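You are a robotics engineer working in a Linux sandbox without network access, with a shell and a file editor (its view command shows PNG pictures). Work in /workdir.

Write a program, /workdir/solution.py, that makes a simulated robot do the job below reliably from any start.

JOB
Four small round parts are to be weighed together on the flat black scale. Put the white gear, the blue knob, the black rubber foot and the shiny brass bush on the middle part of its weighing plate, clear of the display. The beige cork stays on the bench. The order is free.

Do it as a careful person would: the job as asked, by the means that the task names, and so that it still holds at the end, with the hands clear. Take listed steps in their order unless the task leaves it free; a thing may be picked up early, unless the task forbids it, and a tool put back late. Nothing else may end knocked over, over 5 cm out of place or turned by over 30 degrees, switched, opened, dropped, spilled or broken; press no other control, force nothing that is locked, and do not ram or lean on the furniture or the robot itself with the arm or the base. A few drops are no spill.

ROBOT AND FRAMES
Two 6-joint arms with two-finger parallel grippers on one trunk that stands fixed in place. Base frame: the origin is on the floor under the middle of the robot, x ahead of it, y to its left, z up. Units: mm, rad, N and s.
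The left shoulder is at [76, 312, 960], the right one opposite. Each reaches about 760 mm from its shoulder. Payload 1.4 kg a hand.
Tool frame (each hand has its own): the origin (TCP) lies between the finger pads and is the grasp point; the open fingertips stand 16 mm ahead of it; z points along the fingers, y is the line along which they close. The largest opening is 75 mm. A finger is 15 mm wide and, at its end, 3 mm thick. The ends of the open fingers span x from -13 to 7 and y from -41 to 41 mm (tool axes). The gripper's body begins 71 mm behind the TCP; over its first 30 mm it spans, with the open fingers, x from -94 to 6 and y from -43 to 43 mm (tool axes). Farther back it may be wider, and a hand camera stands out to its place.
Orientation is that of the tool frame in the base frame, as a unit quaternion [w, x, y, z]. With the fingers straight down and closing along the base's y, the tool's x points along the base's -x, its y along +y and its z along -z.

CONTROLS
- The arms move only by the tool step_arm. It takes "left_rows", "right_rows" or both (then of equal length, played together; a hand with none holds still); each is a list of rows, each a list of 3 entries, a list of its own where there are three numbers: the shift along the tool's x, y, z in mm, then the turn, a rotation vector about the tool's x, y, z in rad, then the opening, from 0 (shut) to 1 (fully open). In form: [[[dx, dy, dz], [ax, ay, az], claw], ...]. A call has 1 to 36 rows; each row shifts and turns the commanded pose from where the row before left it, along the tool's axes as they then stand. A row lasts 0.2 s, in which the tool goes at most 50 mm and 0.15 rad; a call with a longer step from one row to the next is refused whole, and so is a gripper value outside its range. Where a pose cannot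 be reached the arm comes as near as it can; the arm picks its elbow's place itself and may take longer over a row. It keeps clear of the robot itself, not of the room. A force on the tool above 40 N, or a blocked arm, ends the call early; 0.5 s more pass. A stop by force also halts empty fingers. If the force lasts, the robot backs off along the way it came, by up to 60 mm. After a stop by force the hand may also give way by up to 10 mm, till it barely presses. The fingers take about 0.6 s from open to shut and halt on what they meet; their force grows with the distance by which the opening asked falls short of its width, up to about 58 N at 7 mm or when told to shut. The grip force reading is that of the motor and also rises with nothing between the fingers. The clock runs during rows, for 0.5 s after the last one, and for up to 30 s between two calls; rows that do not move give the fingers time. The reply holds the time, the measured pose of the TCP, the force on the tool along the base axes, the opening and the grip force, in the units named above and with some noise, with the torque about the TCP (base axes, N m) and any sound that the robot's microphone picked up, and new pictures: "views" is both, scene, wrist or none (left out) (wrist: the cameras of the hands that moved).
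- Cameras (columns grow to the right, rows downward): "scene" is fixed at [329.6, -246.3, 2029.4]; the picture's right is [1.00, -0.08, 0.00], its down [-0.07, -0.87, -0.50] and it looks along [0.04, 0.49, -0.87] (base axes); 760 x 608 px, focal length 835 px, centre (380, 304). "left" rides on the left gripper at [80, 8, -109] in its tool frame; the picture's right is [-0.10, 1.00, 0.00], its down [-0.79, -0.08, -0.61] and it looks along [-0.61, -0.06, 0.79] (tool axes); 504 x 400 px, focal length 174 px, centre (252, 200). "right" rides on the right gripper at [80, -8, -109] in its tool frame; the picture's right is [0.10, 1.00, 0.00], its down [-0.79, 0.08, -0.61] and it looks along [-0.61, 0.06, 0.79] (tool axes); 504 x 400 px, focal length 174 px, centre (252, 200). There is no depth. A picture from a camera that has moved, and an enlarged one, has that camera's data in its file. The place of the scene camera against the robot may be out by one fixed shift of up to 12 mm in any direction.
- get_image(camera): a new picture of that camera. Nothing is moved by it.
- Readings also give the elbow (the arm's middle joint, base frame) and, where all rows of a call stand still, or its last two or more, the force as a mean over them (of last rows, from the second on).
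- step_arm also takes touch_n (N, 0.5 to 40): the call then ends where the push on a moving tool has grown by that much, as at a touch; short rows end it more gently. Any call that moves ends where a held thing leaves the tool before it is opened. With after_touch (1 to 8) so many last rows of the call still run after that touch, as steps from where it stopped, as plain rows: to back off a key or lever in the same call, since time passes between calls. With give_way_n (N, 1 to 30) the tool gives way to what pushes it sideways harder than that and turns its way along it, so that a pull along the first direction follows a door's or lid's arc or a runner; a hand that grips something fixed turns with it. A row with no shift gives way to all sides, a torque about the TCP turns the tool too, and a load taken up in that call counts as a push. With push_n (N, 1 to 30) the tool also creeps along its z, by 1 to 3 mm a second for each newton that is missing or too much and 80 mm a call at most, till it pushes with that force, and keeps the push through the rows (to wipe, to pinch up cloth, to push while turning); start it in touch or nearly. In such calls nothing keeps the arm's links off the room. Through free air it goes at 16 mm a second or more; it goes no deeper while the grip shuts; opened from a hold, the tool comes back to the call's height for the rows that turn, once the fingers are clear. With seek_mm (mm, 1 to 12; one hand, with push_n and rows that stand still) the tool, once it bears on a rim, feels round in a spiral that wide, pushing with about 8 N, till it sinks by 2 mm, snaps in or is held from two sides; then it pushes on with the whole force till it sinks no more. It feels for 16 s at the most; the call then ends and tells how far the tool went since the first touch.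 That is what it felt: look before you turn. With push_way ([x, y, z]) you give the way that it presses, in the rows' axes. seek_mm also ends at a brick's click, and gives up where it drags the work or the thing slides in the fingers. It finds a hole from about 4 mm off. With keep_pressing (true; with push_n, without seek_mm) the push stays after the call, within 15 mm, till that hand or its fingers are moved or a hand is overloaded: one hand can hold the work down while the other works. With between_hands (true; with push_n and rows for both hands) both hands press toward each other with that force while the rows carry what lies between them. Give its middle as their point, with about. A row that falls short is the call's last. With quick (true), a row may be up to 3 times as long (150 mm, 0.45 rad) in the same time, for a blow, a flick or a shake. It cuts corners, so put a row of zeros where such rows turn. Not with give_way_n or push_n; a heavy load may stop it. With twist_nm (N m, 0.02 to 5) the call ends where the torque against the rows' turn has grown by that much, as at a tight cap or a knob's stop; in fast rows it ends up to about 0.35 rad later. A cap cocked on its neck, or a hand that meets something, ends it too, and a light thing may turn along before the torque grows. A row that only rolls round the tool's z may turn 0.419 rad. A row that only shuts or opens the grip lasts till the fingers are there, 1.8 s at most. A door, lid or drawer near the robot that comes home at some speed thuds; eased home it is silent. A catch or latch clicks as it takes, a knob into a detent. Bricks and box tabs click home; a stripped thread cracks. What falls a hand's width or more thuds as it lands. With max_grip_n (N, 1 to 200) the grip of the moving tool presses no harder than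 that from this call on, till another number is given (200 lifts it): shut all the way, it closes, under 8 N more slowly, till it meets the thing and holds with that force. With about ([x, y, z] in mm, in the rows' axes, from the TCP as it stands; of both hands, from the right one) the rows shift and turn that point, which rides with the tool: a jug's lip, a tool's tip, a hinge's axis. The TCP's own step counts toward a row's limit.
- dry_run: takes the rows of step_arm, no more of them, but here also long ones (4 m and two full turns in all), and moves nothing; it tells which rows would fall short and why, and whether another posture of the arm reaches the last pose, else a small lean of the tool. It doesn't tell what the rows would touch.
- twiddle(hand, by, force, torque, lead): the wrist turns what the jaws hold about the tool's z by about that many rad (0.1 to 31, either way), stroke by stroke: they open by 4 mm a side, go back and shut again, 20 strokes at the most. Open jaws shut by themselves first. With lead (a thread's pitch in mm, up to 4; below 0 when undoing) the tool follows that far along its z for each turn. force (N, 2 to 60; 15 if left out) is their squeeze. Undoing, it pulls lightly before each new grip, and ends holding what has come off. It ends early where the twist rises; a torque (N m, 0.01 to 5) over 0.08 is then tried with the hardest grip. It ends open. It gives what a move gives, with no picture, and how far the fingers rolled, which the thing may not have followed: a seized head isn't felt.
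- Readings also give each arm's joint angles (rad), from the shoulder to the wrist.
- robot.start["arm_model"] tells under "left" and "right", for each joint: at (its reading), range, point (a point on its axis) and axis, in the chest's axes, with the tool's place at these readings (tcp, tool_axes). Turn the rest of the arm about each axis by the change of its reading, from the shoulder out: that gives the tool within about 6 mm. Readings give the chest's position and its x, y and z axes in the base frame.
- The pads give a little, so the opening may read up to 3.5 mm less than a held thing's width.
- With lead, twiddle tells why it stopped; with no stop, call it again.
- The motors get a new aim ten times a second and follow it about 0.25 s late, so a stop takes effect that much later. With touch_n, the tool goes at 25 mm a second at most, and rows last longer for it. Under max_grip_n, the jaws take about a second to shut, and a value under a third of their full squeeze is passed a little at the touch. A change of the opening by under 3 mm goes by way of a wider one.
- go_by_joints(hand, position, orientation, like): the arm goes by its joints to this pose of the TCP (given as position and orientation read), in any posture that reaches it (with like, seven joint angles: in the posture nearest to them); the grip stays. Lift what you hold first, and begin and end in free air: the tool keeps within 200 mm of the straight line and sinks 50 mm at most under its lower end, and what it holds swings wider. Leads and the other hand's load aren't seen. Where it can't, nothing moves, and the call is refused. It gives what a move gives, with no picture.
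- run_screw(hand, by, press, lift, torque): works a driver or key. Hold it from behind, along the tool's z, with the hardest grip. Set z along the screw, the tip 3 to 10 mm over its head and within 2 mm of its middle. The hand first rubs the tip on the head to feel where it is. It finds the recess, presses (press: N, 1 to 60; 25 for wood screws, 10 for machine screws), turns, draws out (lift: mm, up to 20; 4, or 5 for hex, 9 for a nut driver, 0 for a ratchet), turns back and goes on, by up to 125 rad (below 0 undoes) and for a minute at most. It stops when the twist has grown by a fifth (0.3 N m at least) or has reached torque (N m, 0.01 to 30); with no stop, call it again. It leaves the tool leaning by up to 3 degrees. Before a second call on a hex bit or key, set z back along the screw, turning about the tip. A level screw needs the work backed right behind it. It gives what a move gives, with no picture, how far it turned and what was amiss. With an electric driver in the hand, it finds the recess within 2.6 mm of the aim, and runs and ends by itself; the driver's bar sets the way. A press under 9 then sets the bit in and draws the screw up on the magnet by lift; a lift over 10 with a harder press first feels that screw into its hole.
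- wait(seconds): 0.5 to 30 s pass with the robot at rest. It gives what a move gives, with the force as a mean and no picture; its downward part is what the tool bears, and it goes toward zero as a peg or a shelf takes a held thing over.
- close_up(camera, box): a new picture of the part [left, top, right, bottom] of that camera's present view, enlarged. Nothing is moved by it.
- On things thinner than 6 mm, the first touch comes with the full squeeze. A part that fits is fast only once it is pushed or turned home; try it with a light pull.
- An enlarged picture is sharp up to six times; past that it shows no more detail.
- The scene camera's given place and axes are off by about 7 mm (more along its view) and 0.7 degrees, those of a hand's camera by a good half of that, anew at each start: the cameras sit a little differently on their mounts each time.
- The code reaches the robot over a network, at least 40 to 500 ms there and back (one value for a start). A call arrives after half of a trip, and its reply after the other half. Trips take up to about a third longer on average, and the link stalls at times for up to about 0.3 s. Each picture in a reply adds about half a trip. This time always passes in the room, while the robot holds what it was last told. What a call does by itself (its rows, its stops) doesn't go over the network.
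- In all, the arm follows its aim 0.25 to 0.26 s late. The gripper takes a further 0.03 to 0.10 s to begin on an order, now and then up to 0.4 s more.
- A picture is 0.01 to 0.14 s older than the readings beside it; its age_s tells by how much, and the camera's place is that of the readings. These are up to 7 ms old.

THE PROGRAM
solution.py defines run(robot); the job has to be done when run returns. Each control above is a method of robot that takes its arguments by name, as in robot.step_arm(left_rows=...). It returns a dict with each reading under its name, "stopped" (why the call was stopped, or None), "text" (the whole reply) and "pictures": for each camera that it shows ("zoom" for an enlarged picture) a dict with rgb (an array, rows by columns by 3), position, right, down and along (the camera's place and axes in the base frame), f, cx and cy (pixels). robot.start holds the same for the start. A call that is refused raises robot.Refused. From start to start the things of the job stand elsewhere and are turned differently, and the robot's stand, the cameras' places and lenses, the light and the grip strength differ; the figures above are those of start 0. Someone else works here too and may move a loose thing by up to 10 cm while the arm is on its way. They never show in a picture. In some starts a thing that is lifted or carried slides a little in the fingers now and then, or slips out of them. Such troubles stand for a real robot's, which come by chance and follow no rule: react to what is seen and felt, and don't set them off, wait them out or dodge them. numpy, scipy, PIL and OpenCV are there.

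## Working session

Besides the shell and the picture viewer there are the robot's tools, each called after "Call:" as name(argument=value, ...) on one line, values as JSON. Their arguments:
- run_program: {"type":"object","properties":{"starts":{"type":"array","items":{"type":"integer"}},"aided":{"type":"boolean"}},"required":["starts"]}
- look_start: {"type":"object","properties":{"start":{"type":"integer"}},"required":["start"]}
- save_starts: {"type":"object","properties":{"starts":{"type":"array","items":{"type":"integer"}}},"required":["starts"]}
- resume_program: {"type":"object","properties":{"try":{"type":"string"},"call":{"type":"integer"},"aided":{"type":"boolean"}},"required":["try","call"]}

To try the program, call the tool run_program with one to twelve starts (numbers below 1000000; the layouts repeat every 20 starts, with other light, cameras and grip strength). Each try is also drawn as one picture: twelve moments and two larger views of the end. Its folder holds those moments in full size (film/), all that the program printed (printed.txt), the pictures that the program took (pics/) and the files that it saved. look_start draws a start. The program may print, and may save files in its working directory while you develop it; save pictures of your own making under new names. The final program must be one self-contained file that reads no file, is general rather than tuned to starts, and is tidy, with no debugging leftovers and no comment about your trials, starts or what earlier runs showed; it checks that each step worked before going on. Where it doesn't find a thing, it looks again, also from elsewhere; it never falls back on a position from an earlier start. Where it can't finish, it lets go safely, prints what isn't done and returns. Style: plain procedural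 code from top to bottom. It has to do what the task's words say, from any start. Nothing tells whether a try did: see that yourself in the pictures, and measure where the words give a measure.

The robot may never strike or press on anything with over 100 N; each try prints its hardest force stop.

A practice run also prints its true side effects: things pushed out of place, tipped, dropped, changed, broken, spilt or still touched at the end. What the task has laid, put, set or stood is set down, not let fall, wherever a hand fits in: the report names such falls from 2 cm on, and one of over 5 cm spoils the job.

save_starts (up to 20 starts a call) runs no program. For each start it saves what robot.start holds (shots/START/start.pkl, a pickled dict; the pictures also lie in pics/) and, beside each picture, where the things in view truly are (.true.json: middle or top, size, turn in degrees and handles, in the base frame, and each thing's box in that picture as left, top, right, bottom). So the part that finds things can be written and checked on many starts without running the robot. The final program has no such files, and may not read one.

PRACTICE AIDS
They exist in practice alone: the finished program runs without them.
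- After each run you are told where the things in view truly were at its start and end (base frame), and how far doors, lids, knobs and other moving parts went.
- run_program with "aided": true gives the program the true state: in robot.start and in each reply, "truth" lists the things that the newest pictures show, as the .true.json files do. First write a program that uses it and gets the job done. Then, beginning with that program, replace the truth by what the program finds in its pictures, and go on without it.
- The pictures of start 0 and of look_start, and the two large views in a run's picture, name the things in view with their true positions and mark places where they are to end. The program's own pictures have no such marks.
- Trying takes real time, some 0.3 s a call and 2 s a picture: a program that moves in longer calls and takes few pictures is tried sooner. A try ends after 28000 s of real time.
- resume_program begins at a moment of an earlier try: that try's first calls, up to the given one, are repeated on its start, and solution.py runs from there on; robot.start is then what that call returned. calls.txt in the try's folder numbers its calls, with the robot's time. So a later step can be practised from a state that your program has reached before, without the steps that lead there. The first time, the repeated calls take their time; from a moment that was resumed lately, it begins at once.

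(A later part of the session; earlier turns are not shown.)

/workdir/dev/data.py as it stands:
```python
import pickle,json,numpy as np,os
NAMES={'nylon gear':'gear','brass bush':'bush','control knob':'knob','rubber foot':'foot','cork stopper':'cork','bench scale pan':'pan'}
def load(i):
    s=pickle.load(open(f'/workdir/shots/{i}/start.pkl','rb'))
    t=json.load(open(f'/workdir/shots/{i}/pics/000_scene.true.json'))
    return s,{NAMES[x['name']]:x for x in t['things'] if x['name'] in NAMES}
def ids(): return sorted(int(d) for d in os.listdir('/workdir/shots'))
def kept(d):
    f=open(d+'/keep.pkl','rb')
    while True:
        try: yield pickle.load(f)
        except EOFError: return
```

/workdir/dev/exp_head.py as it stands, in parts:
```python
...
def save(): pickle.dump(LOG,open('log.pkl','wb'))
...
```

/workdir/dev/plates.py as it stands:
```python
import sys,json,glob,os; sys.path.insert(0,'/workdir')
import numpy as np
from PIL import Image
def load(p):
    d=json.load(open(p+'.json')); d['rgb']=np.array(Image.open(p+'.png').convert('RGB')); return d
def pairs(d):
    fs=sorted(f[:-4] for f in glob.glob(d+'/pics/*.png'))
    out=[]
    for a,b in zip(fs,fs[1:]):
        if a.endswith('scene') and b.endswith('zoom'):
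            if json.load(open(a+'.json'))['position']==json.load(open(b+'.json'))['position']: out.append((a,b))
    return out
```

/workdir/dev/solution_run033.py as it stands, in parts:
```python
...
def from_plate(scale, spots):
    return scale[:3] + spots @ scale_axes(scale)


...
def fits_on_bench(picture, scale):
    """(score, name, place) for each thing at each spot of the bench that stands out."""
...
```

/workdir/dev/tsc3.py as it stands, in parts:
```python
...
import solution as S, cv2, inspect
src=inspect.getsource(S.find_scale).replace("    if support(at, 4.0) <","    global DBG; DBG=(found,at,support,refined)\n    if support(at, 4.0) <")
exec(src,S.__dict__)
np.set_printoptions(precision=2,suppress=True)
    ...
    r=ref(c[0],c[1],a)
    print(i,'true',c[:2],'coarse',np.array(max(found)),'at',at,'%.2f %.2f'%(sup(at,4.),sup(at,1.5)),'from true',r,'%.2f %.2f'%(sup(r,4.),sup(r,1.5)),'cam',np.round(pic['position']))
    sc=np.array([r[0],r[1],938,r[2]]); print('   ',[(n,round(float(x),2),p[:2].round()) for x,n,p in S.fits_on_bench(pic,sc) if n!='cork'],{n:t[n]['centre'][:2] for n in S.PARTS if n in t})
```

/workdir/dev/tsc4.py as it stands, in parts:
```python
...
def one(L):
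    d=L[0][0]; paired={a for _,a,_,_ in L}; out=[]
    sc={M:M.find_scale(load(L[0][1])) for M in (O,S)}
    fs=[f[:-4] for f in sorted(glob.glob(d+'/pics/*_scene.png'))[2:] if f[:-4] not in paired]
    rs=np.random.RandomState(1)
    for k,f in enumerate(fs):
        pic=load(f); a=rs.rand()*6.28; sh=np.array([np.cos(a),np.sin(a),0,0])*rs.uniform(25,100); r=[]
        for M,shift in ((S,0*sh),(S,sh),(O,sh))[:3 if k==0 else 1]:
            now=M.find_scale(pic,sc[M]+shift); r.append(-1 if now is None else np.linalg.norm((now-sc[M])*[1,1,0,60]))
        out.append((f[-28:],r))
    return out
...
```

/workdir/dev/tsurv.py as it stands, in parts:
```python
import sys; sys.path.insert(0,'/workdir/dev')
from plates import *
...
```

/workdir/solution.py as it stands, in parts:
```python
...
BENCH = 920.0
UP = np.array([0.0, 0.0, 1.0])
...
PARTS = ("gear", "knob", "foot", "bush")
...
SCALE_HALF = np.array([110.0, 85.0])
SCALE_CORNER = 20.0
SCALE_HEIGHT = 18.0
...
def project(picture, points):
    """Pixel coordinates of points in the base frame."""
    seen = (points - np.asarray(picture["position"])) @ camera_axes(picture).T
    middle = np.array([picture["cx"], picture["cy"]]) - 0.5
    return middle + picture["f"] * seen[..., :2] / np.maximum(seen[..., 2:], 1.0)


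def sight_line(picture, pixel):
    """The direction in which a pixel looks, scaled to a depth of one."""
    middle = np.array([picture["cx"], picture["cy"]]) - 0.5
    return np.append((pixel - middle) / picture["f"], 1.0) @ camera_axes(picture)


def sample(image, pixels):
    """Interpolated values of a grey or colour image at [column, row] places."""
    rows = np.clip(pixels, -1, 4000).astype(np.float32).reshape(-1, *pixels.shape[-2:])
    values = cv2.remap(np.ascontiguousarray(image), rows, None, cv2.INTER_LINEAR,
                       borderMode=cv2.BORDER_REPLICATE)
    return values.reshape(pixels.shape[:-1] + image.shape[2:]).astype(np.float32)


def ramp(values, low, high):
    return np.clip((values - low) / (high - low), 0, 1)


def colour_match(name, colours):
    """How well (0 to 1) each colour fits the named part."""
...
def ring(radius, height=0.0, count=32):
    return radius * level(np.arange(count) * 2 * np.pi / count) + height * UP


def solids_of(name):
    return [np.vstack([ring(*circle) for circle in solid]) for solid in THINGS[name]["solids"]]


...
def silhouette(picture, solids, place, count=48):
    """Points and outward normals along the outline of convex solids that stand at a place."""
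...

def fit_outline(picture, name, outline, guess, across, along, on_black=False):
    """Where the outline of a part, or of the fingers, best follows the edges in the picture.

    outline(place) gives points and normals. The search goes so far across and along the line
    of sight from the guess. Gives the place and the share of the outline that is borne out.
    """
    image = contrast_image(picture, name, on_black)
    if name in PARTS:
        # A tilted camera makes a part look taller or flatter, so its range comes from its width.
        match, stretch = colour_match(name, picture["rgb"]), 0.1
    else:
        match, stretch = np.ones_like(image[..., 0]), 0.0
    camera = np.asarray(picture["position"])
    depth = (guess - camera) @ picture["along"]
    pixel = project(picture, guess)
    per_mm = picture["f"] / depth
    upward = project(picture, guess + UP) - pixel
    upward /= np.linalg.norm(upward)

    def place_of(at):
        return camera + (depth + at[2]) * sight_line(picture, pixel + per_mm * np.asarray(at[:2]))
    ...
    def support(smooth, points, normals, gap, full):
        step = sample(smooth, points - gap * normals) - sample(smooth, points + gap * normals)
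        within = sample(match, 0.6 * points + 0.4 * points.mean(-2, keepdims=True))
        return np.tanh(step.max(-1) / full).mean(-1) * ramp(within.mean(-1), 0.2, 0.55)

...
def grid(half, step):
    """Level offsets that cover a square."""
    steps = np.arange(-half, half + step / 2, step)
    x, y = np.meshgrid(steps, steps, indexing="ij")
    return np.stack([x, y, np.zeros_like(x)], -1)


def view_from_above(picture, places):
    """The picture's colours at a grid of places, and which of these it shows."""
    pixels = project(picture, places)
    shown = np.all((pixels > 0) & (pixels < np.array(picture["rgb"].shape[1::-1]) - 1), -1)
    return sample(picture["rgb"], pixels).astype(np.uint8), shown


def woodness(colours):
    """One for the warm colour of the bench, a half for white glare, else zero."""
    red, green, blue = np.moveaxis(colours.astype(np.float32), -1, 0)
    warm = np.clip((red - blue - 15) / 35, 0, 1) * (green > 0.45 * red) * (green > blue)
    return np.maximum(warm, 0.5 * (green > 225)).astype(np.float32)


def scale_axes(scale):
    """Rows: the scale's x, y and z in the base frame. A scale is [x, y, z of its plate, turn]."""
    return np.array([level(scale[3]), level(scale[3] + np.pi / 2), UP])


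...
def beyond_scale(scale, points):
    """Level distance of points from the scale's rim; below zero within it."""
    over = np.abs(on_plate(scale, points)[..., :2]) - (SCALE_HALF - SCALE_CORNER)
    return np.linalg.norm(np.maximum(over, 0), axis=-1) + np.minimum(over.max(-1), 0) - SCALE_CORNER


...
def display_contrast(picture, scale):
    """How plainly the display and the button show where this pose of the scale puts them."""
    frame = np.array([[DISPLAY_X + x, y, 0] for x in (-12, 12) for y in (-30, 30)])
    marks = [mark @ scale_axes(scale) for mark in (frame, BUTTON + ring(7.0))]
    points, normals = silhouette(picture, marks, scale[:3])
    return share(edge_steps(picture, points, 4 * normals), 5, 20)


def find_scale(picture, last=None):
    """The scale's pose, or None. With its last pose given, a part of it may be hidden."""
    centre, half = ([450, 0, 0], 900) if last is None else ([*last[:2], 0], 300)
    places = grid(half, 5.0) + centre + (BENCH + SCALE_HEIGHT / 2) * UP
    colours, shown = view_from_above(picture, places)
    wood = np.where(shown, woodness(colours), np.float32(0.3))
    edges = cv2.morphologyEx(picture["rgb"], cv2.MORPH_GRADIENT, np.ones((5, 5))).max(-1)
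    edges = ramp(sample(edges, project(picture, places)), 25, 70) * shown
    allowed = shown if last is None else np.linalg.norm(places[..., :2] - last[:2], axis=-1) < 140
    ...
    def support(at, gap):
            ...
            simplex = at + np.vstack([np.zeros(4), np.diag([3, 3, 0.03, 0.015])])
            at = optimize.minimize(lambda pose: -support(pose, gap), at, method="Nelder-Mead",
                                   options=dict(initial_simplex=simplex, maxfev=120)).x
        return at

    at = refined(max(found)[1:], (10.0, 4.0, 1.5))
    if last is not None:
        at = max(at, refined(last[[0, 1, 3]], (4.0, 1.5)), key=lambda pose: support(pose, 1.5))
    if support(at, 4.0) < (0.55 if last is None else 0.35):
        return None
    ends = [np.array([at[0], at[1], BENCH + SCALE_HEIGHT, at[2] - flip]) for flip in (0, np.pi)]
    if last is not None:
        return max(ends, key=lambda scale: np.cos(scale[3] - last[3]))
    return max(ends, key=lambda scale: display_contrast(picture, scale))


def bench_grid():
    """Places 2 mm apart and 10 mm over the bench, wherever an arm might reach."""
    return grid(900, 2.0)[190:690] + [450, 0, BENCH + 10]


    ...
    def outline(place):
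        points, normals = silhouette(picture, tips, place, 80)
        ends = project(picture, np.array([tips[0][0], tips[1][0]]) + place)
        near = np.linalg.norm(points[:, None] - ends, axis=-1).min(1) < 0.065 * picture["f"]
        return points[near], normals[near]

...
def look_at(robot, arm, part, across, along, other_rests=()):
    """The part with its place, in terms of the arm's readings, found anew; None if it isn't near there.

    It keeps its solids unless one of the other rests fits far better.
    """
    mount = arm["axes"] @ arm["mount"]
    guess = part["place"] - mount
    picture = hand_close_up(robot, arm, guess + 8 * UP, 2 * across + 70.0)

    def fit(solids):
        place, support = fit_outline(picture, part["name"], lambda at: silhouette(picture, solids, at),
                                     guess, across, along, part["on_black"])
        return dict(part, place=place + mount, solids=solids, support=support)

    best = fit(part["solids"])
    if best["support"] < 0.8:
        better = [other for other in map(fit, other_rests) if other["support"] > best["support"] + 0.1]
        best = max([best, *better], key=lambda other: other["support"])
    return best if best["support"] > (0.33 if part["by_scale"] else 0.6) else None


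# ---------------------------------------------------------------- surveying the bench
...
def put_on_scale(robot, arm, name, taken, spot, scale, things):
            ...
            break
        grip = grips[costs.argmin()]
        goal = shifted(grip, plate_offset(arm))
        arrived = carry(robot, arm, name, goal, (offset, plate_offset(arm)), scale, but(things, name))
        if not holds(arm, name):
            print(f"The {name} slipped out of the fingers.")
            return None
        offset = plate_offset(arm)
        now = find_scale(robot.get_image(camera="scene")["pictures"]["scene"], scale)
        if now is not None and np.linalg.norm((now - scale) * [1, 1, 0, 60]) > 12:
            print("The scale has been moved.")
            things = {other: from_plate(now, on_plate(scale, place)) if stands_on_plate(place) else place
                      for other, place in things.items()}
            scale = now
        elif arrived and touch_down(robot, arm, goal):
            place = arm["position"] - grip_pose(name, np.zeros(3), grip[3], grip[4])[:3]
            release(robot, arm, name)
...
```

Call:
run_program(starts=[168,162,215,314,348,302,68,255])

```text
start 168: the program ran to its end; ended at 307 s after 158 calls; force stops 0; side effects: none; picture: runs/038_start168/film.png
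truly, at the start (base frame, mm): nylon gear middle [526.0, 256.0, 926.0], turned -103.0 degrees; bench scale pan top [578.0, -50.0, 938.0], turned -90.0 degrees; brass bush middle [513.0, -162.0, 929.0], turned -81.0 degrees; control knob middle [636.0, 269.0, 929.0], turned 178.0 degrees; rubber foot middle [519.0, 126.0, 927.0], turned -26.0 degrees; bench scale tare button middle [474.0, -105.0, 939.0], slid to -0.0 (shut 0.0, open 2.0); cork stopper middle [600.0, -230.0, 931.0], turned -90.0 degrees; bench scale middle [560.0, -50.0, 929.0], turned -90.0 degrees
truly, at the end (base frame, mm): nylon gear middle [555.0, -79.0, 944.0], turned -118.0 degrees; bench scale pan top [578.0, -50.0, 938.0], turned -90.0 degrees; brass bush middle [614.0, -86.0, 947.0], turned -136.0 degrees; control knob middle [602.0, -23.0, 947.0], turned 166.0 degrees; rubber foot middle [548.0, -17.0, 945.0], turned -38.0 degrees; bench scale tare button middle [474.0, -105.0, 939.0], slid to -0.0 (shut 0.0, open 2.0); cork stopper middle [600.0, -230.0, 931.0], turned -90.0 degrees; bench scale middle [560.0, -50.0, 929.0], turned -90.0 degrees
truly, parts that move: bench scale tare button slides from 0 (shut) to 2 (open) mm: -0 at the start, -0 to -0 on the way, -0 at the end; printer start button slides from 0 (shut) to 3 (open) mm: -0 at the start, -0 to -0 on the way, -0 at the end; printer door turns from 0 (shut) to 115 (open) degrees: 0 at the start, 0 to 0 on the way, 0 at the end
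The gear is 23 mm within the middle of the plate.
The knob is 26 mm within the middle of the plate.
The foot is 21 mm within the middle of the plate.
The bush is 24 mm within the middle of the plate.

start 162: the program ran to its end; ended at 353 s after 184 calls; force stops 0; side effects: none; picture: runs/038_start162/film.png
truly, at the start (base frame, mm): nylon gear middle [492.0, 127.0, 926.0], turned -8.0 degrees; bench scale pan top [578.0, -7.0, 938.0], turned -90.0 degrees; brass bush middle [343.0, -165.0, 929.0], turned 135.0 degrees; control knob middle [768.0, 194.0, 929.0], turned 73.0 degrees; rubber foot middle [384.0, 138.0, 927.0], turned 16.0 degrees; bench scale tare button middle [474.0, -62.0, 939.0], slid to -0.0 (shut 0.0, open 2.0); bench scale middle [560.0, -7.0, 929.0], turned -90.0 degrees
truly, at the end (base frame, mm): nylon gear middle [607.0, 23.0, 944.0], turned -12.0 degrees; bench scale pan top [578.0, -7.0, 938.0], turned -90.0 degrees; brass bush middle [604.0, -39.0, 947.0], turned 135.0 degrees; control knob middle [551.0, -39.0, 947.0], turned 48.0 degrees; rubber foot middle [546.0, 27.0, 945.0], turned 14.0 degrees; bench scale tare button middle [474.0, -62.0, 939.0], slid to -0.0 (shut 0.0, open 2.0); cork stopper middle [600.0, -187.0, 931.0], turned -90.0 degrees; bench scale middle [560.0, -7.0, 929.0], turned -90.0 degrees
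truly, parts that move: bench scale tare button slides from 0 (shut) to 2 (open) mm: -0 at the start, -0 to -0 on the way, -0 at the end; front case latch turns from 0 (shut) to 80 (open) degrees: 0 at the start, 0 to 0 on the way, 0 at the end
The gear is 21 mm within the middle of the plate.
The knob is 24 mm within the middle of the plate.
The foot is 22 mm within the middle of the plate.
The bush is 30 mm within the middle of the plate.

start 215: the program ran to its end; ended at 372 s after 161 calls; force stops 0; side effects: none; picture: runs/038_start215/film.png
truly, at the start (base frame, mm): nylon gear middle [446.0, 337.0, 926.0], turned -120.0 degrees; bench scale pan top [578.0, -19.0, 938.0], turned -90.0 degrees; brass bush middle [341.0, -153.0, 929.0], turned -6.0 degrees; control knob middle [684.0, 288.0, 929.0], turned -43.0 degrees; rubber foot middle [540.0, 140.0, 927.0], turned 165.0 degrees; printer start button middle [310.0, 646.0, 967.0], slid to -0.0 (shut 0.0, open 3.0); printer door middle [186.0, 643.0, 1170.0], turned to 0.0 degrees (shut 0.0, open 115.0); filament printer middle [219.0, 840.0, 1171.0], turned 0.0 degrees; build plate middle [180.0, 851.0, 1018.0], slid to -0.0 (shut 0.0, open 200.0)
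truly, at the end (base frame, mm): nylon gear middle [612.0, 5.0, 944.0], turned -157.0 degrees; bench scale pan top [578.0, -19.0, 938.0], turned -90.0 degrees; brass bush middle [620.0, -49.0, 947.0], turned -31.0 degrees; control knob middle [548.0, -49.0, 947.0], turned -79.0 degrees; rubber foot middle [551.0, 8.0, 945.0], turned 138.0 degrees; bench scale tare button middle [474.0, -74.0, 939.0], slid to -0.0 (shut 0.0, open 2.0); printer start button middle [310.0, 646.0, 967.0], slid to -0.0 (shut 0.0, open 3.0); printer door middle [186.0, 643.0, 1170.0], turned to 0.0 degrees (shut 0.0, open 115.0); cork stopper middle [600.0, -199.0, 931.0], turned -90.0 degrees; printer heater dial middle [50.0, 641.0, 956.0], turned to 0.0 degrees (shut 0.0, open 90.0); bench scale middle [560.0, -19.0, 929.0], turned -90.0 degrees
truly, parts that move: printer start button slides from 0 (shut) to 3 (open) mm: -0 at the start, -0 to -0 on the way, -0 at the end; printer door turns from 0 (shut) to 115 (open) degrees: 0 at the start, 0 to 0 on the way, 0 at the end; build plate slides from 0 (shut) to 200 (open) mm: -0 at the start, -0 to -0 on the way, -0 at the end; bench scale tare button slides from 0 (shut) to 2 (open) mm: -0 at the start, -0 to -0 on the way, -0 at the end; printer heater dial turns from 0 (shut) to 90 (open) degrees: 0 at the start, 0 to 0 on the way, 0 at the end
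The gear is 17 mm within the middle of the plate.
The knob is 25 mm within the middle of the plate.
The foot is 27 mm within the middle of the plate.
The bush is 18 mm within the middle of the plate.

start 314: the program ran to its end; ended at 616 s after 296 calls; force stops 0; side effects: none; picture: runs/038_start314/film.png
truly, at the start (base frame, mm): nylon gear middle [558.0, 303.0, 926.0], turned 36.0 degrees; bench scale pan top [678.0, -10.0, 938.0], turned -90.0 degrees; brass bush middle [518.0, -100.0, 929.0], turned 148.0 degrees; control knob middle [820.0, 299.0, 929.0], turned 3.0 degrees; rubber foot middle [446.0, -19.0, 927.0], turned 123.0 degrees; bench scale tare button middle [574.0, -65.0, 939.0], slid to -0.0 (shut 0.0, open 2.0); printer start button middle [410.0, 646.0, 967.0], slid to -0.0 (shut 0.0, open 3.0); printer heater dial middle [150.0, 641.0, 956.0], turned to 0.0 degrees (shut 0.0, open 90.0); cork stopper middle [700.0, -190.0, 931.0], turned -90.0 degrees; printer door middle [286.0, 643.0, 1170.0], turned to 0.0 degrees (shut 0.0, open 115.0)
truly, at the end (base frame, mm): nylon gear middle [674.0, 11.0, 944.0], turned 12.0 degrees; bench scale pan top [678.0, -10.0, 938.0], turned -90.0 degrees; brass bush middle [637.0, -50.0, 947.0], turned 149.0 degrees; control knob middle [659.0, 301.0, 929.0], turned 5.0 degrees; rubber foot middle [675.0, -44.0, 945.0], turned 124.0 degrees; printer heater dial middle [150.0, 641.0, 956.0], turned to 0.0 degrees (shut 0.0, open 90.0); printer door middle [286.0, 643.0, 1170.0], turned to 0.0 degrees (shut 0.0, open 115.0); printer start button middle [410.0, 646.0, 967.0], slid to -0.0 (shut 0.0, open 3.0); bench scale tare button middle [574.0, -65.0, 939.0],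 slid to -0.0 (shut 0.0, open 2.0)
truly, parts that move: bench scale tare button slides from 0 (shut) to 2 (open) mm: -0 at the start, -0 to -0 on the way, -0 at the end; printer start button slides from 0 (shut) to 3 (open) mm: -0 at the start, -0 to -0 on the way, -0 at the end; printer heater dial turns from 0 (shut) to 90 (open) degrees: 0 at the start, 0 to 0 on the way, 0 at the end; printer door turns from 0 (shut) to 115 (open) degrees: 0 at the start, 0 to 0 on the way, 0 at the end
The knob doesn't show where it did from higher up.
The knob doesn't show where it did from higher up.
The knob doesn't show where it did from higher up.
The knob doesn't show where it did from higher up.
The knob doesn't show where it did from higher up.
The knob doesn't show where it did from higher up.
The knob doesn't show where it did from higher up.
The knob doesn't show where it did from higher up.
The gear is 32 mm within the middle of the plate.
Not done: the knob isn't on the middle of the plate.
The foot is 18 mm within the middle of the plate.
The bush is 20 mm within the middle of the plate.

start 348: the program ran to its end; ended at 3075 s after 1090 calls; force stops 0; side effects: part on the floor; part was dropped, not set down; brass bush was let fall 82 cm into its place; picture: runs/038_start348/film.png
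truly, at the start (base frame, mm): nylon gear middle [526.0, 256.0, 926.0], turned -103.0 degrees; bench scale pan top [578.0, -50.0, 938.0], turned -90.0 degrees; brass bush middle [513.0, -162.0, 929.0], turned -81.0 degrees; control knob middle [636.0, 269.0, 929.0], turned 178.0 degrees; rubber foot middle [519.0, 126.0, 927.0], turned -26.0 degrees; printer door middle [186.0, 643.0, 1170.0], turned to 0.0 degrees (shut 0.0, open 115.0); printer heater dial middle [50.0, 641.0, 956.0], turned to 0.0 degrees (shut 0.0, open 90.0); bench scale tare button middle [474.0, -105.0, 939.0], slid to -0.0 (shut 0.0, open 2.0); cork stopper middle [600.0, -230.0, 931.0], turned -90.0 degrees; bench scale middle [560.0, -50.0, 929.0], turned -90.0 degrees
truly, at the end (base frame, mm): nylon gear middle [526.0, 256.0, 926.0], turned -103.0 degrees; bench scale pan top [578.0, -50.0, 938.0], turned -90.0 degrees; control knob middle [605.0, -18.0, 947.0], turned 165.0 degrees; rubber foot middle [612.0, -66.0, 945.0], turned -48.0 degrees; bench scale tare button middle [474.0, -105.0, 939.0], slid to -0.0 (shut 0.0, open 2.0); printer door middle [186.0, 643.0, 1170.0], turned to 0.0 degrees (shut 0.0, open 115.0); printer start button middle [310.0, 646.0, 967.0], slid to -0.0 (shut 0.0, open 3.0); printer heater dial middle [50.0, 641.0, 956.0], turned to 0.0 degrees (shut 0.0, open 90.0); cork stopper middle [600.0, -230.0, 931.0], turned -90.0 degrees; bench scale middle [560.0, -50.0, 929.0], turned -90.0 degrees
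truly, parts that move: printer door turns from 0 (shut) to 115 (open) degrees: 0 at the start, 0 to 0 on the way, 0 at the end; printer heater dial turns from 0 (shut) to 90 (open) degrees: 0 at the start, 0 to 0 on the way, 0 at the end; bench scale tare button slides from 0 (shut) to 2 (open) mm: -0 at the start, -0 to -0 on the way, -0 at the end; printer start button slides from 0 (shut) to 3 (open) mm: -0 at the start, -0 to -0 on the way, -0 at the end; front case latch turns from 0 (shut) to 80 (open) degrees: 0 at the start, 0 to 0 on the way, 0 at the end; build plate slides from 0 (shut) to 200 (open) mm: -0 at the start, -0 to -0 on the way, -0 at the end
The right arm stopped early: out of reach
The right arm stopped early: stopped in row 12 (right hand): the arm was blocked (forearm on the other arm); the commanded pose is now the measured one
The foot isn't where it was seen.
The foot isn't where it was seen.
The foot isn't where it was seen.
The foot isn't where it was seen.
The foot isn't where it was seen.
The bush isn't where it was seen.
The foot isn't where it was seen.
The bush isn't where it was seen.
The foot isn't where it was seen.
The bush isn't where it was seen.
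The foot isn't where it was seen.
The bush isn't where it was seen.
The foot isn't where it was seen.
The bush isn't where it was seen.
The bush isn't where it was seen.
The bush isn't where it was seen.
The gear isn't where it was seen.
The bush isn't where it was seen.
The gear isn't where it was seen.
The bush isn't where it was seen.
Not done: the gear isn't on the middle of the plate.
Not done: the knob wasn't found.
Not done: the foot isn't on the middle of the plate.
Not done: the bush isn't on the middle of the plate.

start 302: the program ran to its end; ended at 354 s after 178 calls; force stops 0; side effects: none; picture: runs/038_start302/film.png
truly, at the start (base frame, mm): nylon gear middle [492.0, 127.0, 926.0], turned -8.0 degrees; bench scale pan top [578.0, -7.0, 938.0], turned -90.0 degrees; brass bush middle [343.0, -165.0, 929.0], turned 135.0 degrees; control knob middle [768.0, 194.0, 929.0], turned 73.0 degrees; rubber foot middle [384.0, 138.0, 927.0], turned 16.0 degrees; bench scale tare button middle [474.0, -62.0, 939.0], slid to -0.0 (shut 0.0, open 2.0); bench scale middle [560.0, -7.0, 929.0], turned -90.0 degrees; printer heater dial middle [50.0, 641.0, 956.0], turned to 0.0 degrees (shut 0.0, open 90.0)
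truly, at the end (base frame, mm): nylon gear middle [610.0, 21.0, 944.0], turned -12.0 degrees; bench scale pan top [578.0, -7.0, 938.0], turned -90.0 degrees; brass bush middle [607.0, -41.0, 947.0], turned 129.0 degrees; control knob middle [550.0, -35.0, 947.0], turned 47.0 degrees; rubber foot middle [547.0, 24.0, 945.0], turned 14.0 degrees; bench scale tare button middle [474.0, -62.0, 939.0], slid to -0.0 (shut 0.0, open 2.0); cork stopper middle [600.0, -187.0, 931.0], turned -90.0 degrees; printer heater dial middle [50.0, 641.0, 956.0], turned to 0.0 degrees (shut 0.0, open 90.0); bench scale middle [560.0, -7.0, 929.0], turned -90.0 degrees
truly, parts that move: bench scale tare button slides from 0 (shut) to 2 (open) mm: -0 at the start, -0 to -0 on the way, -0 at the end; printer heater dial turns from 0 (shut) to 90 (open) degrees: 0 at the start, 0 to 0 on the way, 0 at the end
The gear is 21 mm within the middle of the plate.
The knob is 25 mm within the middle of the plate.
The foot is 22 mm within the middle of the plate.
The bush is 28 mm within the middle of the plate.

start 68: the program ran to its end; ended at 334 s after 152 calls; force stops 0; side effects: none; picture: runs/038_start68/film.png
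truly, at the start (base frame, mm): nylon gear middle [526.0, 256.0, 926.0], turned -103.0 degrees; bench scale pan top [578.0, -50.0, 938.0], turned -90.0 degrees; brass bush middle [513.0, -162.0, 929.0], turned -81.0 degrees; control knob middle [636.0, 269.0, 929.0], turned 178.0 degrees; rubber foot middle [519.0, 126.0, 927.0], turned -26.0 degrees; bench scale tare button middle [474.0, -105.0, 939.0], slid to -0.0 (shut 0.0, open 2.0); cork stopper middle [600.0, -230.0, 931.0], turned -90.0 degrees; bench scale middle [560.0, -50.0, 929.0], turned -90.0 degrees
truly, at the end (base frame, mm): nylon gear middle [557.0, -82.0, 944.0], turned -118.0 degrees; bench scale pan top [578.0, -50.0, 938.0], turned -90.0 degrees; brass bush middle [615.0, -87.0, 947.0], turned -136.0 degrees; control knob middle [606.0, -16.0, 947.0], turned 158.0 degrees; rubber foot middle [548.0, -19.0, 945.0], turned -38.0 degrees; bench scale tare button middle [474.0, -105.0, 939.0], slid to -0.0 (shut 0.0, open 2.0); cork stopper middle [600.0, -230.0, 931.0], turned -90.0 degrees; bench scale middle [560.0, -50.0, 929.0], turned -90.0 degrees
truly, parts that move: bench scale tare button slides from 0 (shut) to 2 (open) mm: -0 at the start, -0 to -0 on the way, -0 at the end; printer door turns from 0 (shut) to 115 (open) degrees: 0 at the start, 0 to 0 on the way, 0 at the end
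The gear is 20 mm within the middle of the plate.
The knob is 20 mm within the middle of the plate.
The foot is 22 mm within the middle of the plate.
The bush is 23 mm within the middle of the plate.

start 255: the program ran to its end; ended at 353 s after 162 calls; force stops 0; side effects: none; picture: runs/038_start255/film.png
truly, at the start (base frame, mm): nylon gear middle [446.0, 337.0, 926.0], turned -120.0 degrees; bench scale pan top [578.0, -19.0, 938.0], turned -90.0 degrees; brass bush middle [341.0, -153.0, 929.0], turned -6.0 degrees; control knob middle [684.0, 288.0, 929.0], turned -43.0 degrees; rubber foot middle [540.0, 140.0, 927.0], turned 165.0 degrees; printer start button middle [310.0, 646.0, 967.0], slid to -0.0 (shut 0.0, open 3.0); printer door middle [186.0, 643.0, 1170.0], turned to 0.0 degrees (shut 0.0, open 115.0); filament printer middle [219.0, 840.0, 1171.0], turned 0.0 degrees; build plate middle [180.0, 851.0, 1018.0], slid to -0.0 (shut 0.0, open 200.0)
truly, at the end (base frame, mm): nylon gear middle [556.0, -29.0, 944.0], turned -163.0 degrees; bench scale pan top [578.0, -19.0, 938.0], turned -90.0 degrees; brass bush middle [615.0, -43.0, 947.0], turned -14.0 degrees; control knob middle [609.0, 21.0, 947.0], turned -70.0 degrees; rubber foot middle [547.0, 28.0, 945.0], turned 139.0 degrees; bench scale tare button middle [474.0, -74.0, 939.0], slid to -0.0 (shut 0.0, open 2.0); printer start button middle [310.0, 646.0, 967.0], slid to -0.0 (shut 0.0, open 3.0); printer door middle [186.0, 643.0, 1170.0], turned to 0.0 degrees (shut 0.0, open 115.0); cork stopper middle [600.0, -199.0, 931.0], turned -90.0 degrees; bench scale middle [560.0, -19.0, 929.0], turned -90.0 degrees
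truly, parts that move: printer start button slides from 0 (shut) to 3 (open) mm: -0 at the start, -0 to -0 on the way, -0 at the end; printer door turns from 0 (shut) to 115 (open) degrees: 0 at the start, 0 to 0 on the way, 0 at the end; build plate slides from 0 (shut) to 200 (open) mm: -0 at the start, -0 to -0 on the way, -0 at the end; bench scale tare button slides from 0 (shut) to 2 (open) mm: -0 at the start, -0 to -0 on the way, -0 at the end; front case latch turns from 0 (shut) to 80 (open) degrees: 0 at the start, 0 to 0 on the way, 0 at the end
The gear is 28 mm within the middle of the plate.
The knob is 22 mm within the middle of the plate.
The foot is 18 mm within the middle of the plate.
The bush is 24 mm within the middle of the plate.
```

```bash
cd /workdir && cat > dev/t348.py <<'E'
import sys; sys.path.insert(0,'/workdir/dev')
from plates import *
import solution as S, inspect
exec(inspect.getsource(S.find_scale).replace("    if support(at, 4.0) <","    global DBG; DBG=(found,at,support,refined)\n    if support(at, 4.0) <"),S.__dict__)
np.set_printoptions(precision=2,suppress=True)
P=pairs('/workdir/runs/038_start348')
for a,b in P[:9]:
    pic=load(a); sc=S.find_scale(pic); found,at,sup,ref=S.DBG; r=ref([560,-49,0],(4.,1.5))
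    print(a[-9:],np.array(max(found)),at,'%.2f %.2f'%(sup(at,4.),sup(at,1.5)),'dc %.2f'%S.display_contrast(pic,sc) if sc is not None else None,'true %.2f %.2f dc %.2f'%(sup(r,4.),sup(r,1.5),S.display_contrast(pic,np.array([r[0],r[1],938,r[2]]))))
E
python dev/t348.py; ls runs/038_start314/pics | grep png | tail -12 | tr '\n' ' '
```

```text
005_scene [  0.76 555.   -50.     0.  ] [560.04 -48.67  -0.     1.01] 0.78 0.72 dc 0.90 true 0.78 0.72 dc 0.90
014_scene [  0.76 555.   -50.     0.  ] [560.23 -48.7   -0.     1.01] 0.78 0.72 dc 0.90 true 0.78 0.72 dc 0.90
060_scene [  0.76 230.   335.     0.  ] [230.5  331.31  -0.01   0.98] 0.57 0.51 dc 0.06 true 0.78 0.72 dc 0.90
065_scene [  0.77 230.   335.     0.  ] [228.45 329.54  -0.01   0.99] 0.57 0.50 dc 0.13 true 0.78 0.72 dc 0.90
070_scene [  0.86 555.   -50.     0.  ] [560.16 -48.61  -0.01   1.01] 0.82 0.74 dc 0.91 true 0.82 0.74 dc 0.91
096_scene [  0.77 230.   335.     0.  ] [229.61 331.3   -0.01   0.98] 0.56 0.51 dc 0.07 true 0.78 0.72 dc 0.90
002_scene [  0.77 230.   335.     0.  ] [230.42 331.18  -0.01   0.98] 0.57 0.51 dc 0.05 true 0.78 0.71 dc 0.90
006_scene [  0.77 230.   335.     0.  ] [228.18 329.41  -0.01   1.  ] 0.57 0.50 dc 0.17 true 0.78 0.72 dc 0.90
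010_scene [  0.82 555.   -50.     0.  ] [560.09 -48.74  -0.     1.01] 0.79 0.72 dc 0.90 true 0.79 0.72 dc 0.90
310_scene.png 311_zoom.png 313_zoom.png 318_zoom.png 321_zoom.png 325_scene.png 326_zoom.png 328_zoom.png 332_zoom.png 335_zoom.png 338_scene.png 339_zoom.png 
```

```bash
cd /workdir && python - <<'E'
from PIL import Image
import glob
a=Image.open('runs/038_start348/film.png').convert('RGB').crop((0,0,1280,600))
W=Image.new('RGB',(1280,935)); W.paste(a,(0,0))
fs=sorted(glob.glob('runs/038_start314/pics/*.png'))[-5:-2]
for i,f in enumerate(fs): W.paste(Image.open(f).convert('RGB').resize((422,335)),(426*i,600))
W.save('dev/vpl.png')
E
```

```text
(no output)
```

View /workdir/dev/vpl.png

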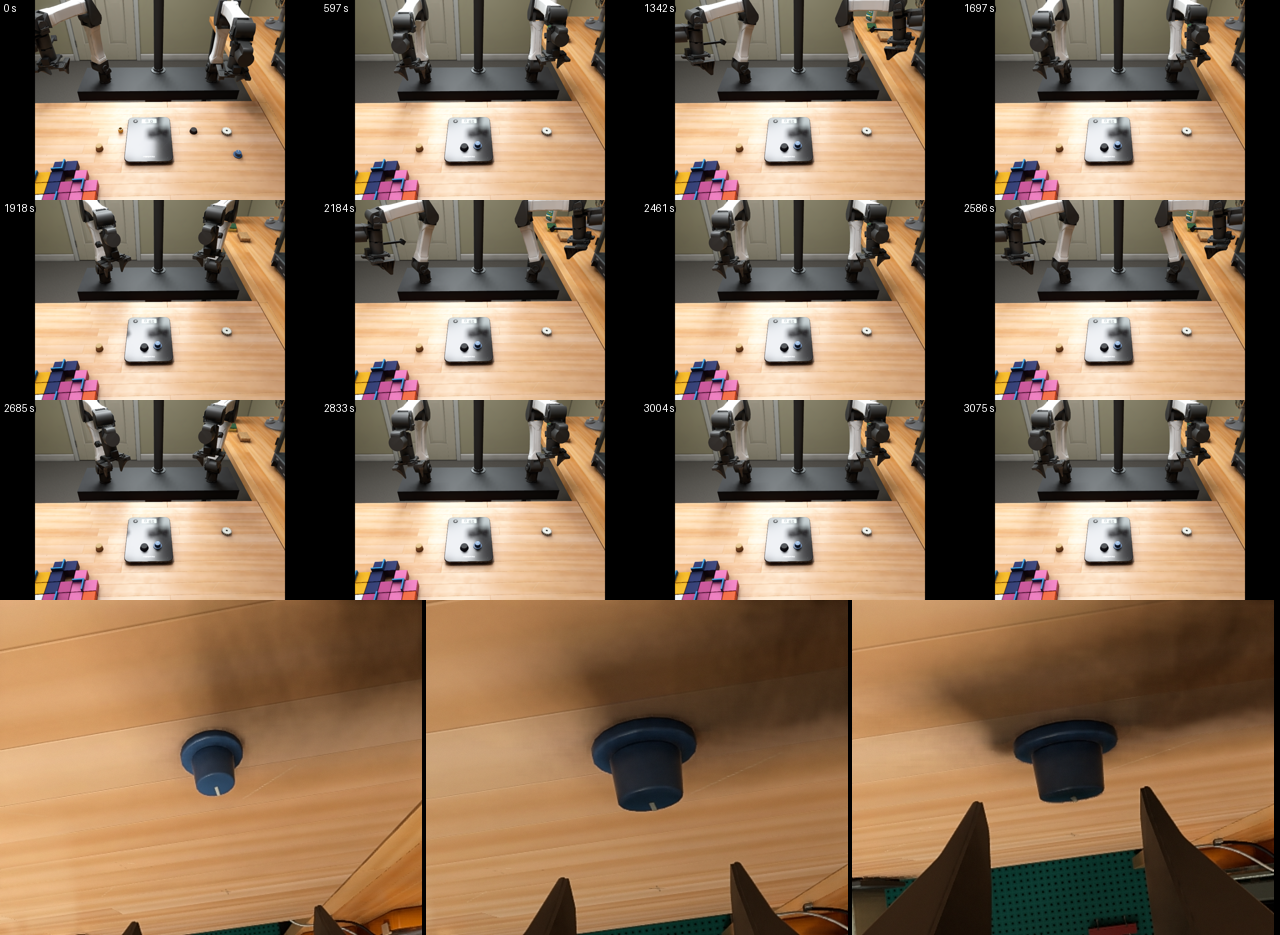

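```bash
cd /workdir && cp solution.py dev/solution_run038.py && python - <<'E'
s=open('solution.py').read()
def rep(a,b):
    global s
    assert s.count(a)==1,a
    s=s.replace(a,b)
i=s.index('def find_scale'); j=s.index('def bench_grid')
s=s[:i]+'''def scale_guesses(picture, centre, radius):
    """A few rough [x, y, turn] so near the centre where something like the scale lies on the wood, best first."""
    places = grid(radius + 160, 5.0) + [*centre, BENCH + SCALE_HEIGHT / 2]
    colours, shown = view_from_above(picture, places)
    wood = np.where(shown, woodness(colours), np.float32(0.3))
    edges = cv2.morphologyEx(picture["rgb"], cv2.MORPH_GRADIENT, np.ones((5, 5))).max(-1)
    edges = ramp(sample(edges, project(picture, places)), 25, 70) * shown
    turns = np.arange(0, np.pi, np.pi / 36)
    by_turn = []
    for turn in turns:
        rim = beyond_scale(np.array([0, 0, 0, turn]), grid(160, 5.0))
        around, within = (rim > 5) & (rim < 22), (rim < 0) & (rim > -35)
        along, beside = np.abs(rim) < 3, np.abs(np.abs(rim) - 16) < 3
        by_turn.append(cv2.filter2D(wood, -1, around / around.sum() - within / within.sum())
                       + cv2.filter2D(edges, -1, along / along.sum() - beside / beside.sum()) / 2)
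    scores = np.max(by_turn, 0) * shown * (np.linalg.norm(places[..., :2] - centre, axis=-1) < radius)
    peaks = scores == ndimage.maximum_filter(scores, 25)
    guesses = np.dstack([places[..., :2], turns[np.argmax(by_turn, 0)]])
    return guesses[peaks][np.argsort(-scores[peaks])[:6]]


def fit_scale(picture, guess, gaps):
    """The share of the scale's outline that is borne out near a guess, and the pose there.

    The outline is drawn to edges so many pixels away, for each of the gaps in turn.
    """
    corner = ring(SCALE_CORNER, count=32) @ Rotation.from_euler("z", 0.1).as_matrix()
    plate = corner + np.sign(corner) * [*(SCALE_HALF - SCALE_CORNER), 0]
    body = np.vstack([plate, plate - (SCALE_HEIGHT - 4) * UP])
    image = woodness(picture["rgb"]) + picture["rgb"][..., 0].clip(0, 160) / np.float32(400)

    def pose_of(at):
        return np.array([at[0], at[1], BENCH + SCALE_HEIGHT, at[2]])

    def support(at, gap):
        scale = pose_of(at)
        points, normals = silhouette(picture, [at[3] * body @ scale_axes(scale)], scale[:3], 120)
        step = sample(image, points + gap * normals) - sample(image, points - gap * normals)
        # Under glare, all that shows of the scale is a thin dark rim.
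        across = sample(picture["rgb"], points + np.linspace(-gap, gap, 9)[:, None, None] * normals)[..., 1]
        dark_rim = 0.85 * np.tanh((across[-1] - across.min(0) - 15) / 40)
        return np.maximum(np.tanh(step / 0.6), dark_rim).mean() - 20 * (at[3] - 1) ** 2

    at = np.array([*guess, 1.0])
    for gap in gaps:
        simplex = at + np.vstack([np.zeros(4), np.diag([3, 3, 0.03, 0.015])])
        at = optimize.minimize(lambda x: -support(x, gap), at, method="Nelder-Mead",
                               options=dict(initial_simplex=simplex, maxfev=120)).x
    return support(at, gaps[-1]), pose_of(at)


def find_scale(picture):
    """The pose at which the scale's outline shows, with its display or button; or None."""
    for guess in scale_guesses(picture, [450, 0], 750):
        support, pose = fit_scale(picture, guess, (10.0, 4.0, 1.5))
        scale = max(pose, pose - [0, 0, 0, np.pi], key=lambda end: display_contrast(picture, end))
        marks = display_contrast(picture, scale)
        if support > 0.55 and marks > 0.35 and support + marks > 1.15:
            return scale
    return None


def find_scale_again(picture, last):
    """The scale's pose near its last one, or None. An arm may hide a part of it."""
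    fits = [fit_scale(picture, last[[0, 1, 3]], (4.0, 1.5)),
            fit_scale(picture, scale_guesses(picture, last[:2], 140)[0], (10.0, 4.0, 1.5))]
    support, pose = max(fits, key=lambda fit: fit[0])
    pose[3] -= np.pi * np.round((pose[3] - last[3]) / np.pi)
    return pose if support > 0.35 else None


'''+s[j:]
rep('now = find_scale(robot.get_image','now = find_scale_again(robot.get_image')
rep('def fit_outline(picture, name, outline, guess, across, along, on_black=False):','def fit_outline(picture, name, outline, guess, across, along, on_black=False, by_colour=False):')
rep('''    if name in PARTS:
        # A tilted camera makes a part look taller or flatter, so its range comes from its width.
        match, stretch = colour_match(name, picture["rgb"]), 0.1
    else:
        match, stretch = np.ones_like(image[..., 0]), 0.0
''','''    match = colour_match(name, picture["rgb"]) if by_colour else np.ones_like(image[..., 0])
    # A tilted camera makes a part look taller or flatter, so its range comes from its width.
    stretch = 0.1 if name in PARTS else 0.0
''')
rep('''    def fit(solids):
        place, support = fit_outline(picture, part["name"], lambda at: silhouette(picture, solids, at),
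                                     guess, across, along, part["on_black"])
''','''    def fit(solids, by_colour=True):
        place, support = fit_outline(picture, part["name"], lambda at: silhouette(picture, solids, at),
                                     guess, across, along, part["on_black"], by_colour)
''')
rep('''    best = fit(part["solids"])
    if best["support"] < 0.8:
''','''    best = fit(part["solids"])
    if best["support"] < 0.8 and "support" in part:
        # The hand's shadow takes the colour away, but a part that was just seen is known by its outline.
        shaded = fit(part["solids"], by_colour=False)
        best = shaded if shaded["support"] > 0.7 else best
    if best["support"] < 0.8:
''')
open('solution.py','w').write(s)
E
cat > dev/t314.py <<'E'
import sys; sys.path.insert(0,'/workdir/dev')
from plates import *
import solution as S
for k,px,w in (('328',(211,150),63),('332',(218,145),105),('335',(213,143),103)):
    pic=load(f'/workdir/runs/038_start314/pics/{k}_zoom'); z=pic['rgb'].shape[1]/422
    g=np.array(pic['position'])+pic['f']*31.2/(w*z)*S.sight_line(pic,np.array(px)*z); so=S.solids_of('knob')
    for c in (True,False):
        p,s=S.fit_outline(pic,'knob',lambda at:S.silhouette(pic,so,at),g+2,15,12,False,c); print(k,c,p.round(1),round(float(s),2))
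E
python dev/t314.py
cat > dev/tsc5.py <<'E'
import sys; sys.path.insert(0,'/workdir/dev')
import plates, data, solution as S, numpy as np, cv2, pickle
from multiprocessing import Pool
def one(job):
    if isinstance(job,int):
        s,t=data.load(job); pic=s['pictures']['scene']; c=np.array(t['pan']['top'])
    else: pic=plates.load(job[0]); c=job[1][:3]; job=job[0][-24:]
    out=[]
    for k,g in enumerate(S.scale_guesses(pic,[450,0],750)):
        sup,p=S.fit_scale(pic,g,(10.,4.,1.5)); m=max(S.display_contrast(pic,p-[0,0,0,f]) for f in (0,np.pi))
        out.append((np.linalg.norm(p[:3]-c)<65,round(float(sup),2),round(float(m),2),k,job))
    return out
if __name__=='__main__':
    cv2.setNumThreads(1)
    D=pickle.load(open('/tmp/plates.pkl','rb'))
    J=data.ids()+[(L[-1][1],L[-1][3]) for L in D.values() if L]+[(a,np.array([560,-49,938.])) for a,b in plates.pairs('/workdir/runs/038_start348')[:9]]
    R=sum(Pool(2).map(one,J),[])
    T=[r[1:] for r in R if r[0]]; F=[r[1:] for r in R if not r[0]]
    print(len(J),len({r[3] for r in T}),'rank',np.bincount([r[2] for r in T]))
    print('true low sum',sorted(T,key=lambda r:r[0]+r[1])[:6]); print('true low sup',sorted(T)[:5])
    print('false high sum',sorted(F,key=lambda r:-r[0]-r[1])[:6]); print('false high sup',sorted(F)[::-1][:8])
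E
time python dev/tsc5.py
```

```text
328 True [659.3 295.6 908.8] 0.92
328 False [659.3 295.6 908.8] 0.92
332 True [658.4 297.9 910.7] 0.88
332 False [658.4 297.9 910.7] 0.88
335 True [664.6 299.9 908.3] 0.48
335 False [660.  299.7 910. ] 0.85
253 253 rank [248   5]
true low sum [(0.81, 0.5, 0, 314), (0.86, 0.52, 0, 215), (0.86, 0.61, 0, '_start168/pics/263_scene'), (0.71, 0.84, 0, 26), (0.9, 0.65, 0, 13), (0.69, 0.91, 0, 210)]Traceback (most recent call last):
  File "/workdir/dev/tsc5.py", line 20, in <module>
    print('true low sum',sorted(T,key=lambda r:r[0]+r[1])[:6]); print('true low sup',sorted(T)[:5])
                                                                                     ~~~~~~^^^
TypeError: '<' not supported between instances of 'str' and 'int'

real	2m48.557s
user	5m23.833s
sys	0m3.817s
```

```bash
cd /workdir && sed -i 's/,k,job))/,k,str(job)))/' dev/tsc5.py && python dev/tsc5.py | tail -3; sed -i 's/now=M.find_scale(pic,sc\[M\]+shift)/now=(S.find_scale_again if M is S else O.find_scale)(pic,sc[M]+shift)/' dev/tsc4.py; python dev/tsc4.py
python - <<'E'
import sys; sys.path.insert(0,'dev')
import data, plates, solution as S, numpy as np, cv2
from PIL import Image
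T=[]
for i in (224,237,'runs/033_start166/pics/005_scene','runs/018_start109/pics/004_scene'):
    pic=data.load(i)[0]['pictures']['scene'] if isinstance(i,int) else plates.load(i)
    sc=S.find_scale(pic); im=pic['rgb'].copy()
    for s,n,p in S.fits_on_bench(pic,sc):
        if n=='foot': c=tuple(map(int,S.project(pic,p))); cv2.circle(im,c,22,(255,0,0),1); cv2.putText(im,'%.2f'%s,(c[0]+22,c[1]),0,0.6,(255,0,0),2)
    q=S.project(pic,S.from_plate(sc,np.array([[110,85,0],[110,-85,0],[-110,-85,0],[-110,85,0]]))); cv2.polylines(im,[q.round().astype(np.int32)],True,(0,255,0),1)
    T.append(cv2.resize(im,(640,512),interpolation=cv2.INTER_AREA))
Image.fromarray(np.vstack([np.hstack(T[:2]),np.hstack(T[2:])])).save('dev/vpl.png')
E
```

```text
true low sup [(0.69, 0.91, 0, '210'), (0.71, 0.84, 0, '26'), (0.71, 0.9, 1, 'start348/pics/1002_scene'), (0.72, 0.9, 0, '348'), (0.72, 0.9, 0, '_start348/pics/005_scene')]
false high sum [(0.57, 0.83, 3, '335'), (0.33, 0.97, 3, '255'), (0.57, 0.73, 2, '227'), (0.47, 0.81, 1, '_start154/pics/253_scene'), (0.32, 0.9, 4, '73'), (0.45, 0.76, 5, '_start132/pics/210_scene')]
false high sup [(0.59, 0.07, 1, '35'), (0.57, 0.83, 3, '335'), (0.57, 0.73, 2, '227'), (0.55, 0.57, 2, '5'), (0.55, 0.52, 1, '238'), (0.54, 0.56, 3, '_start154/pics/253_scene'), (0.52, 0.47, 1, '4_start20/pics/213_scene'), (0.52, 0.3, 1, '_start133/pics/224_scene')]
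258 [0.  0.5 1.2 4.1 5.8] []
moved 64 bad new/old [0 1] []
```

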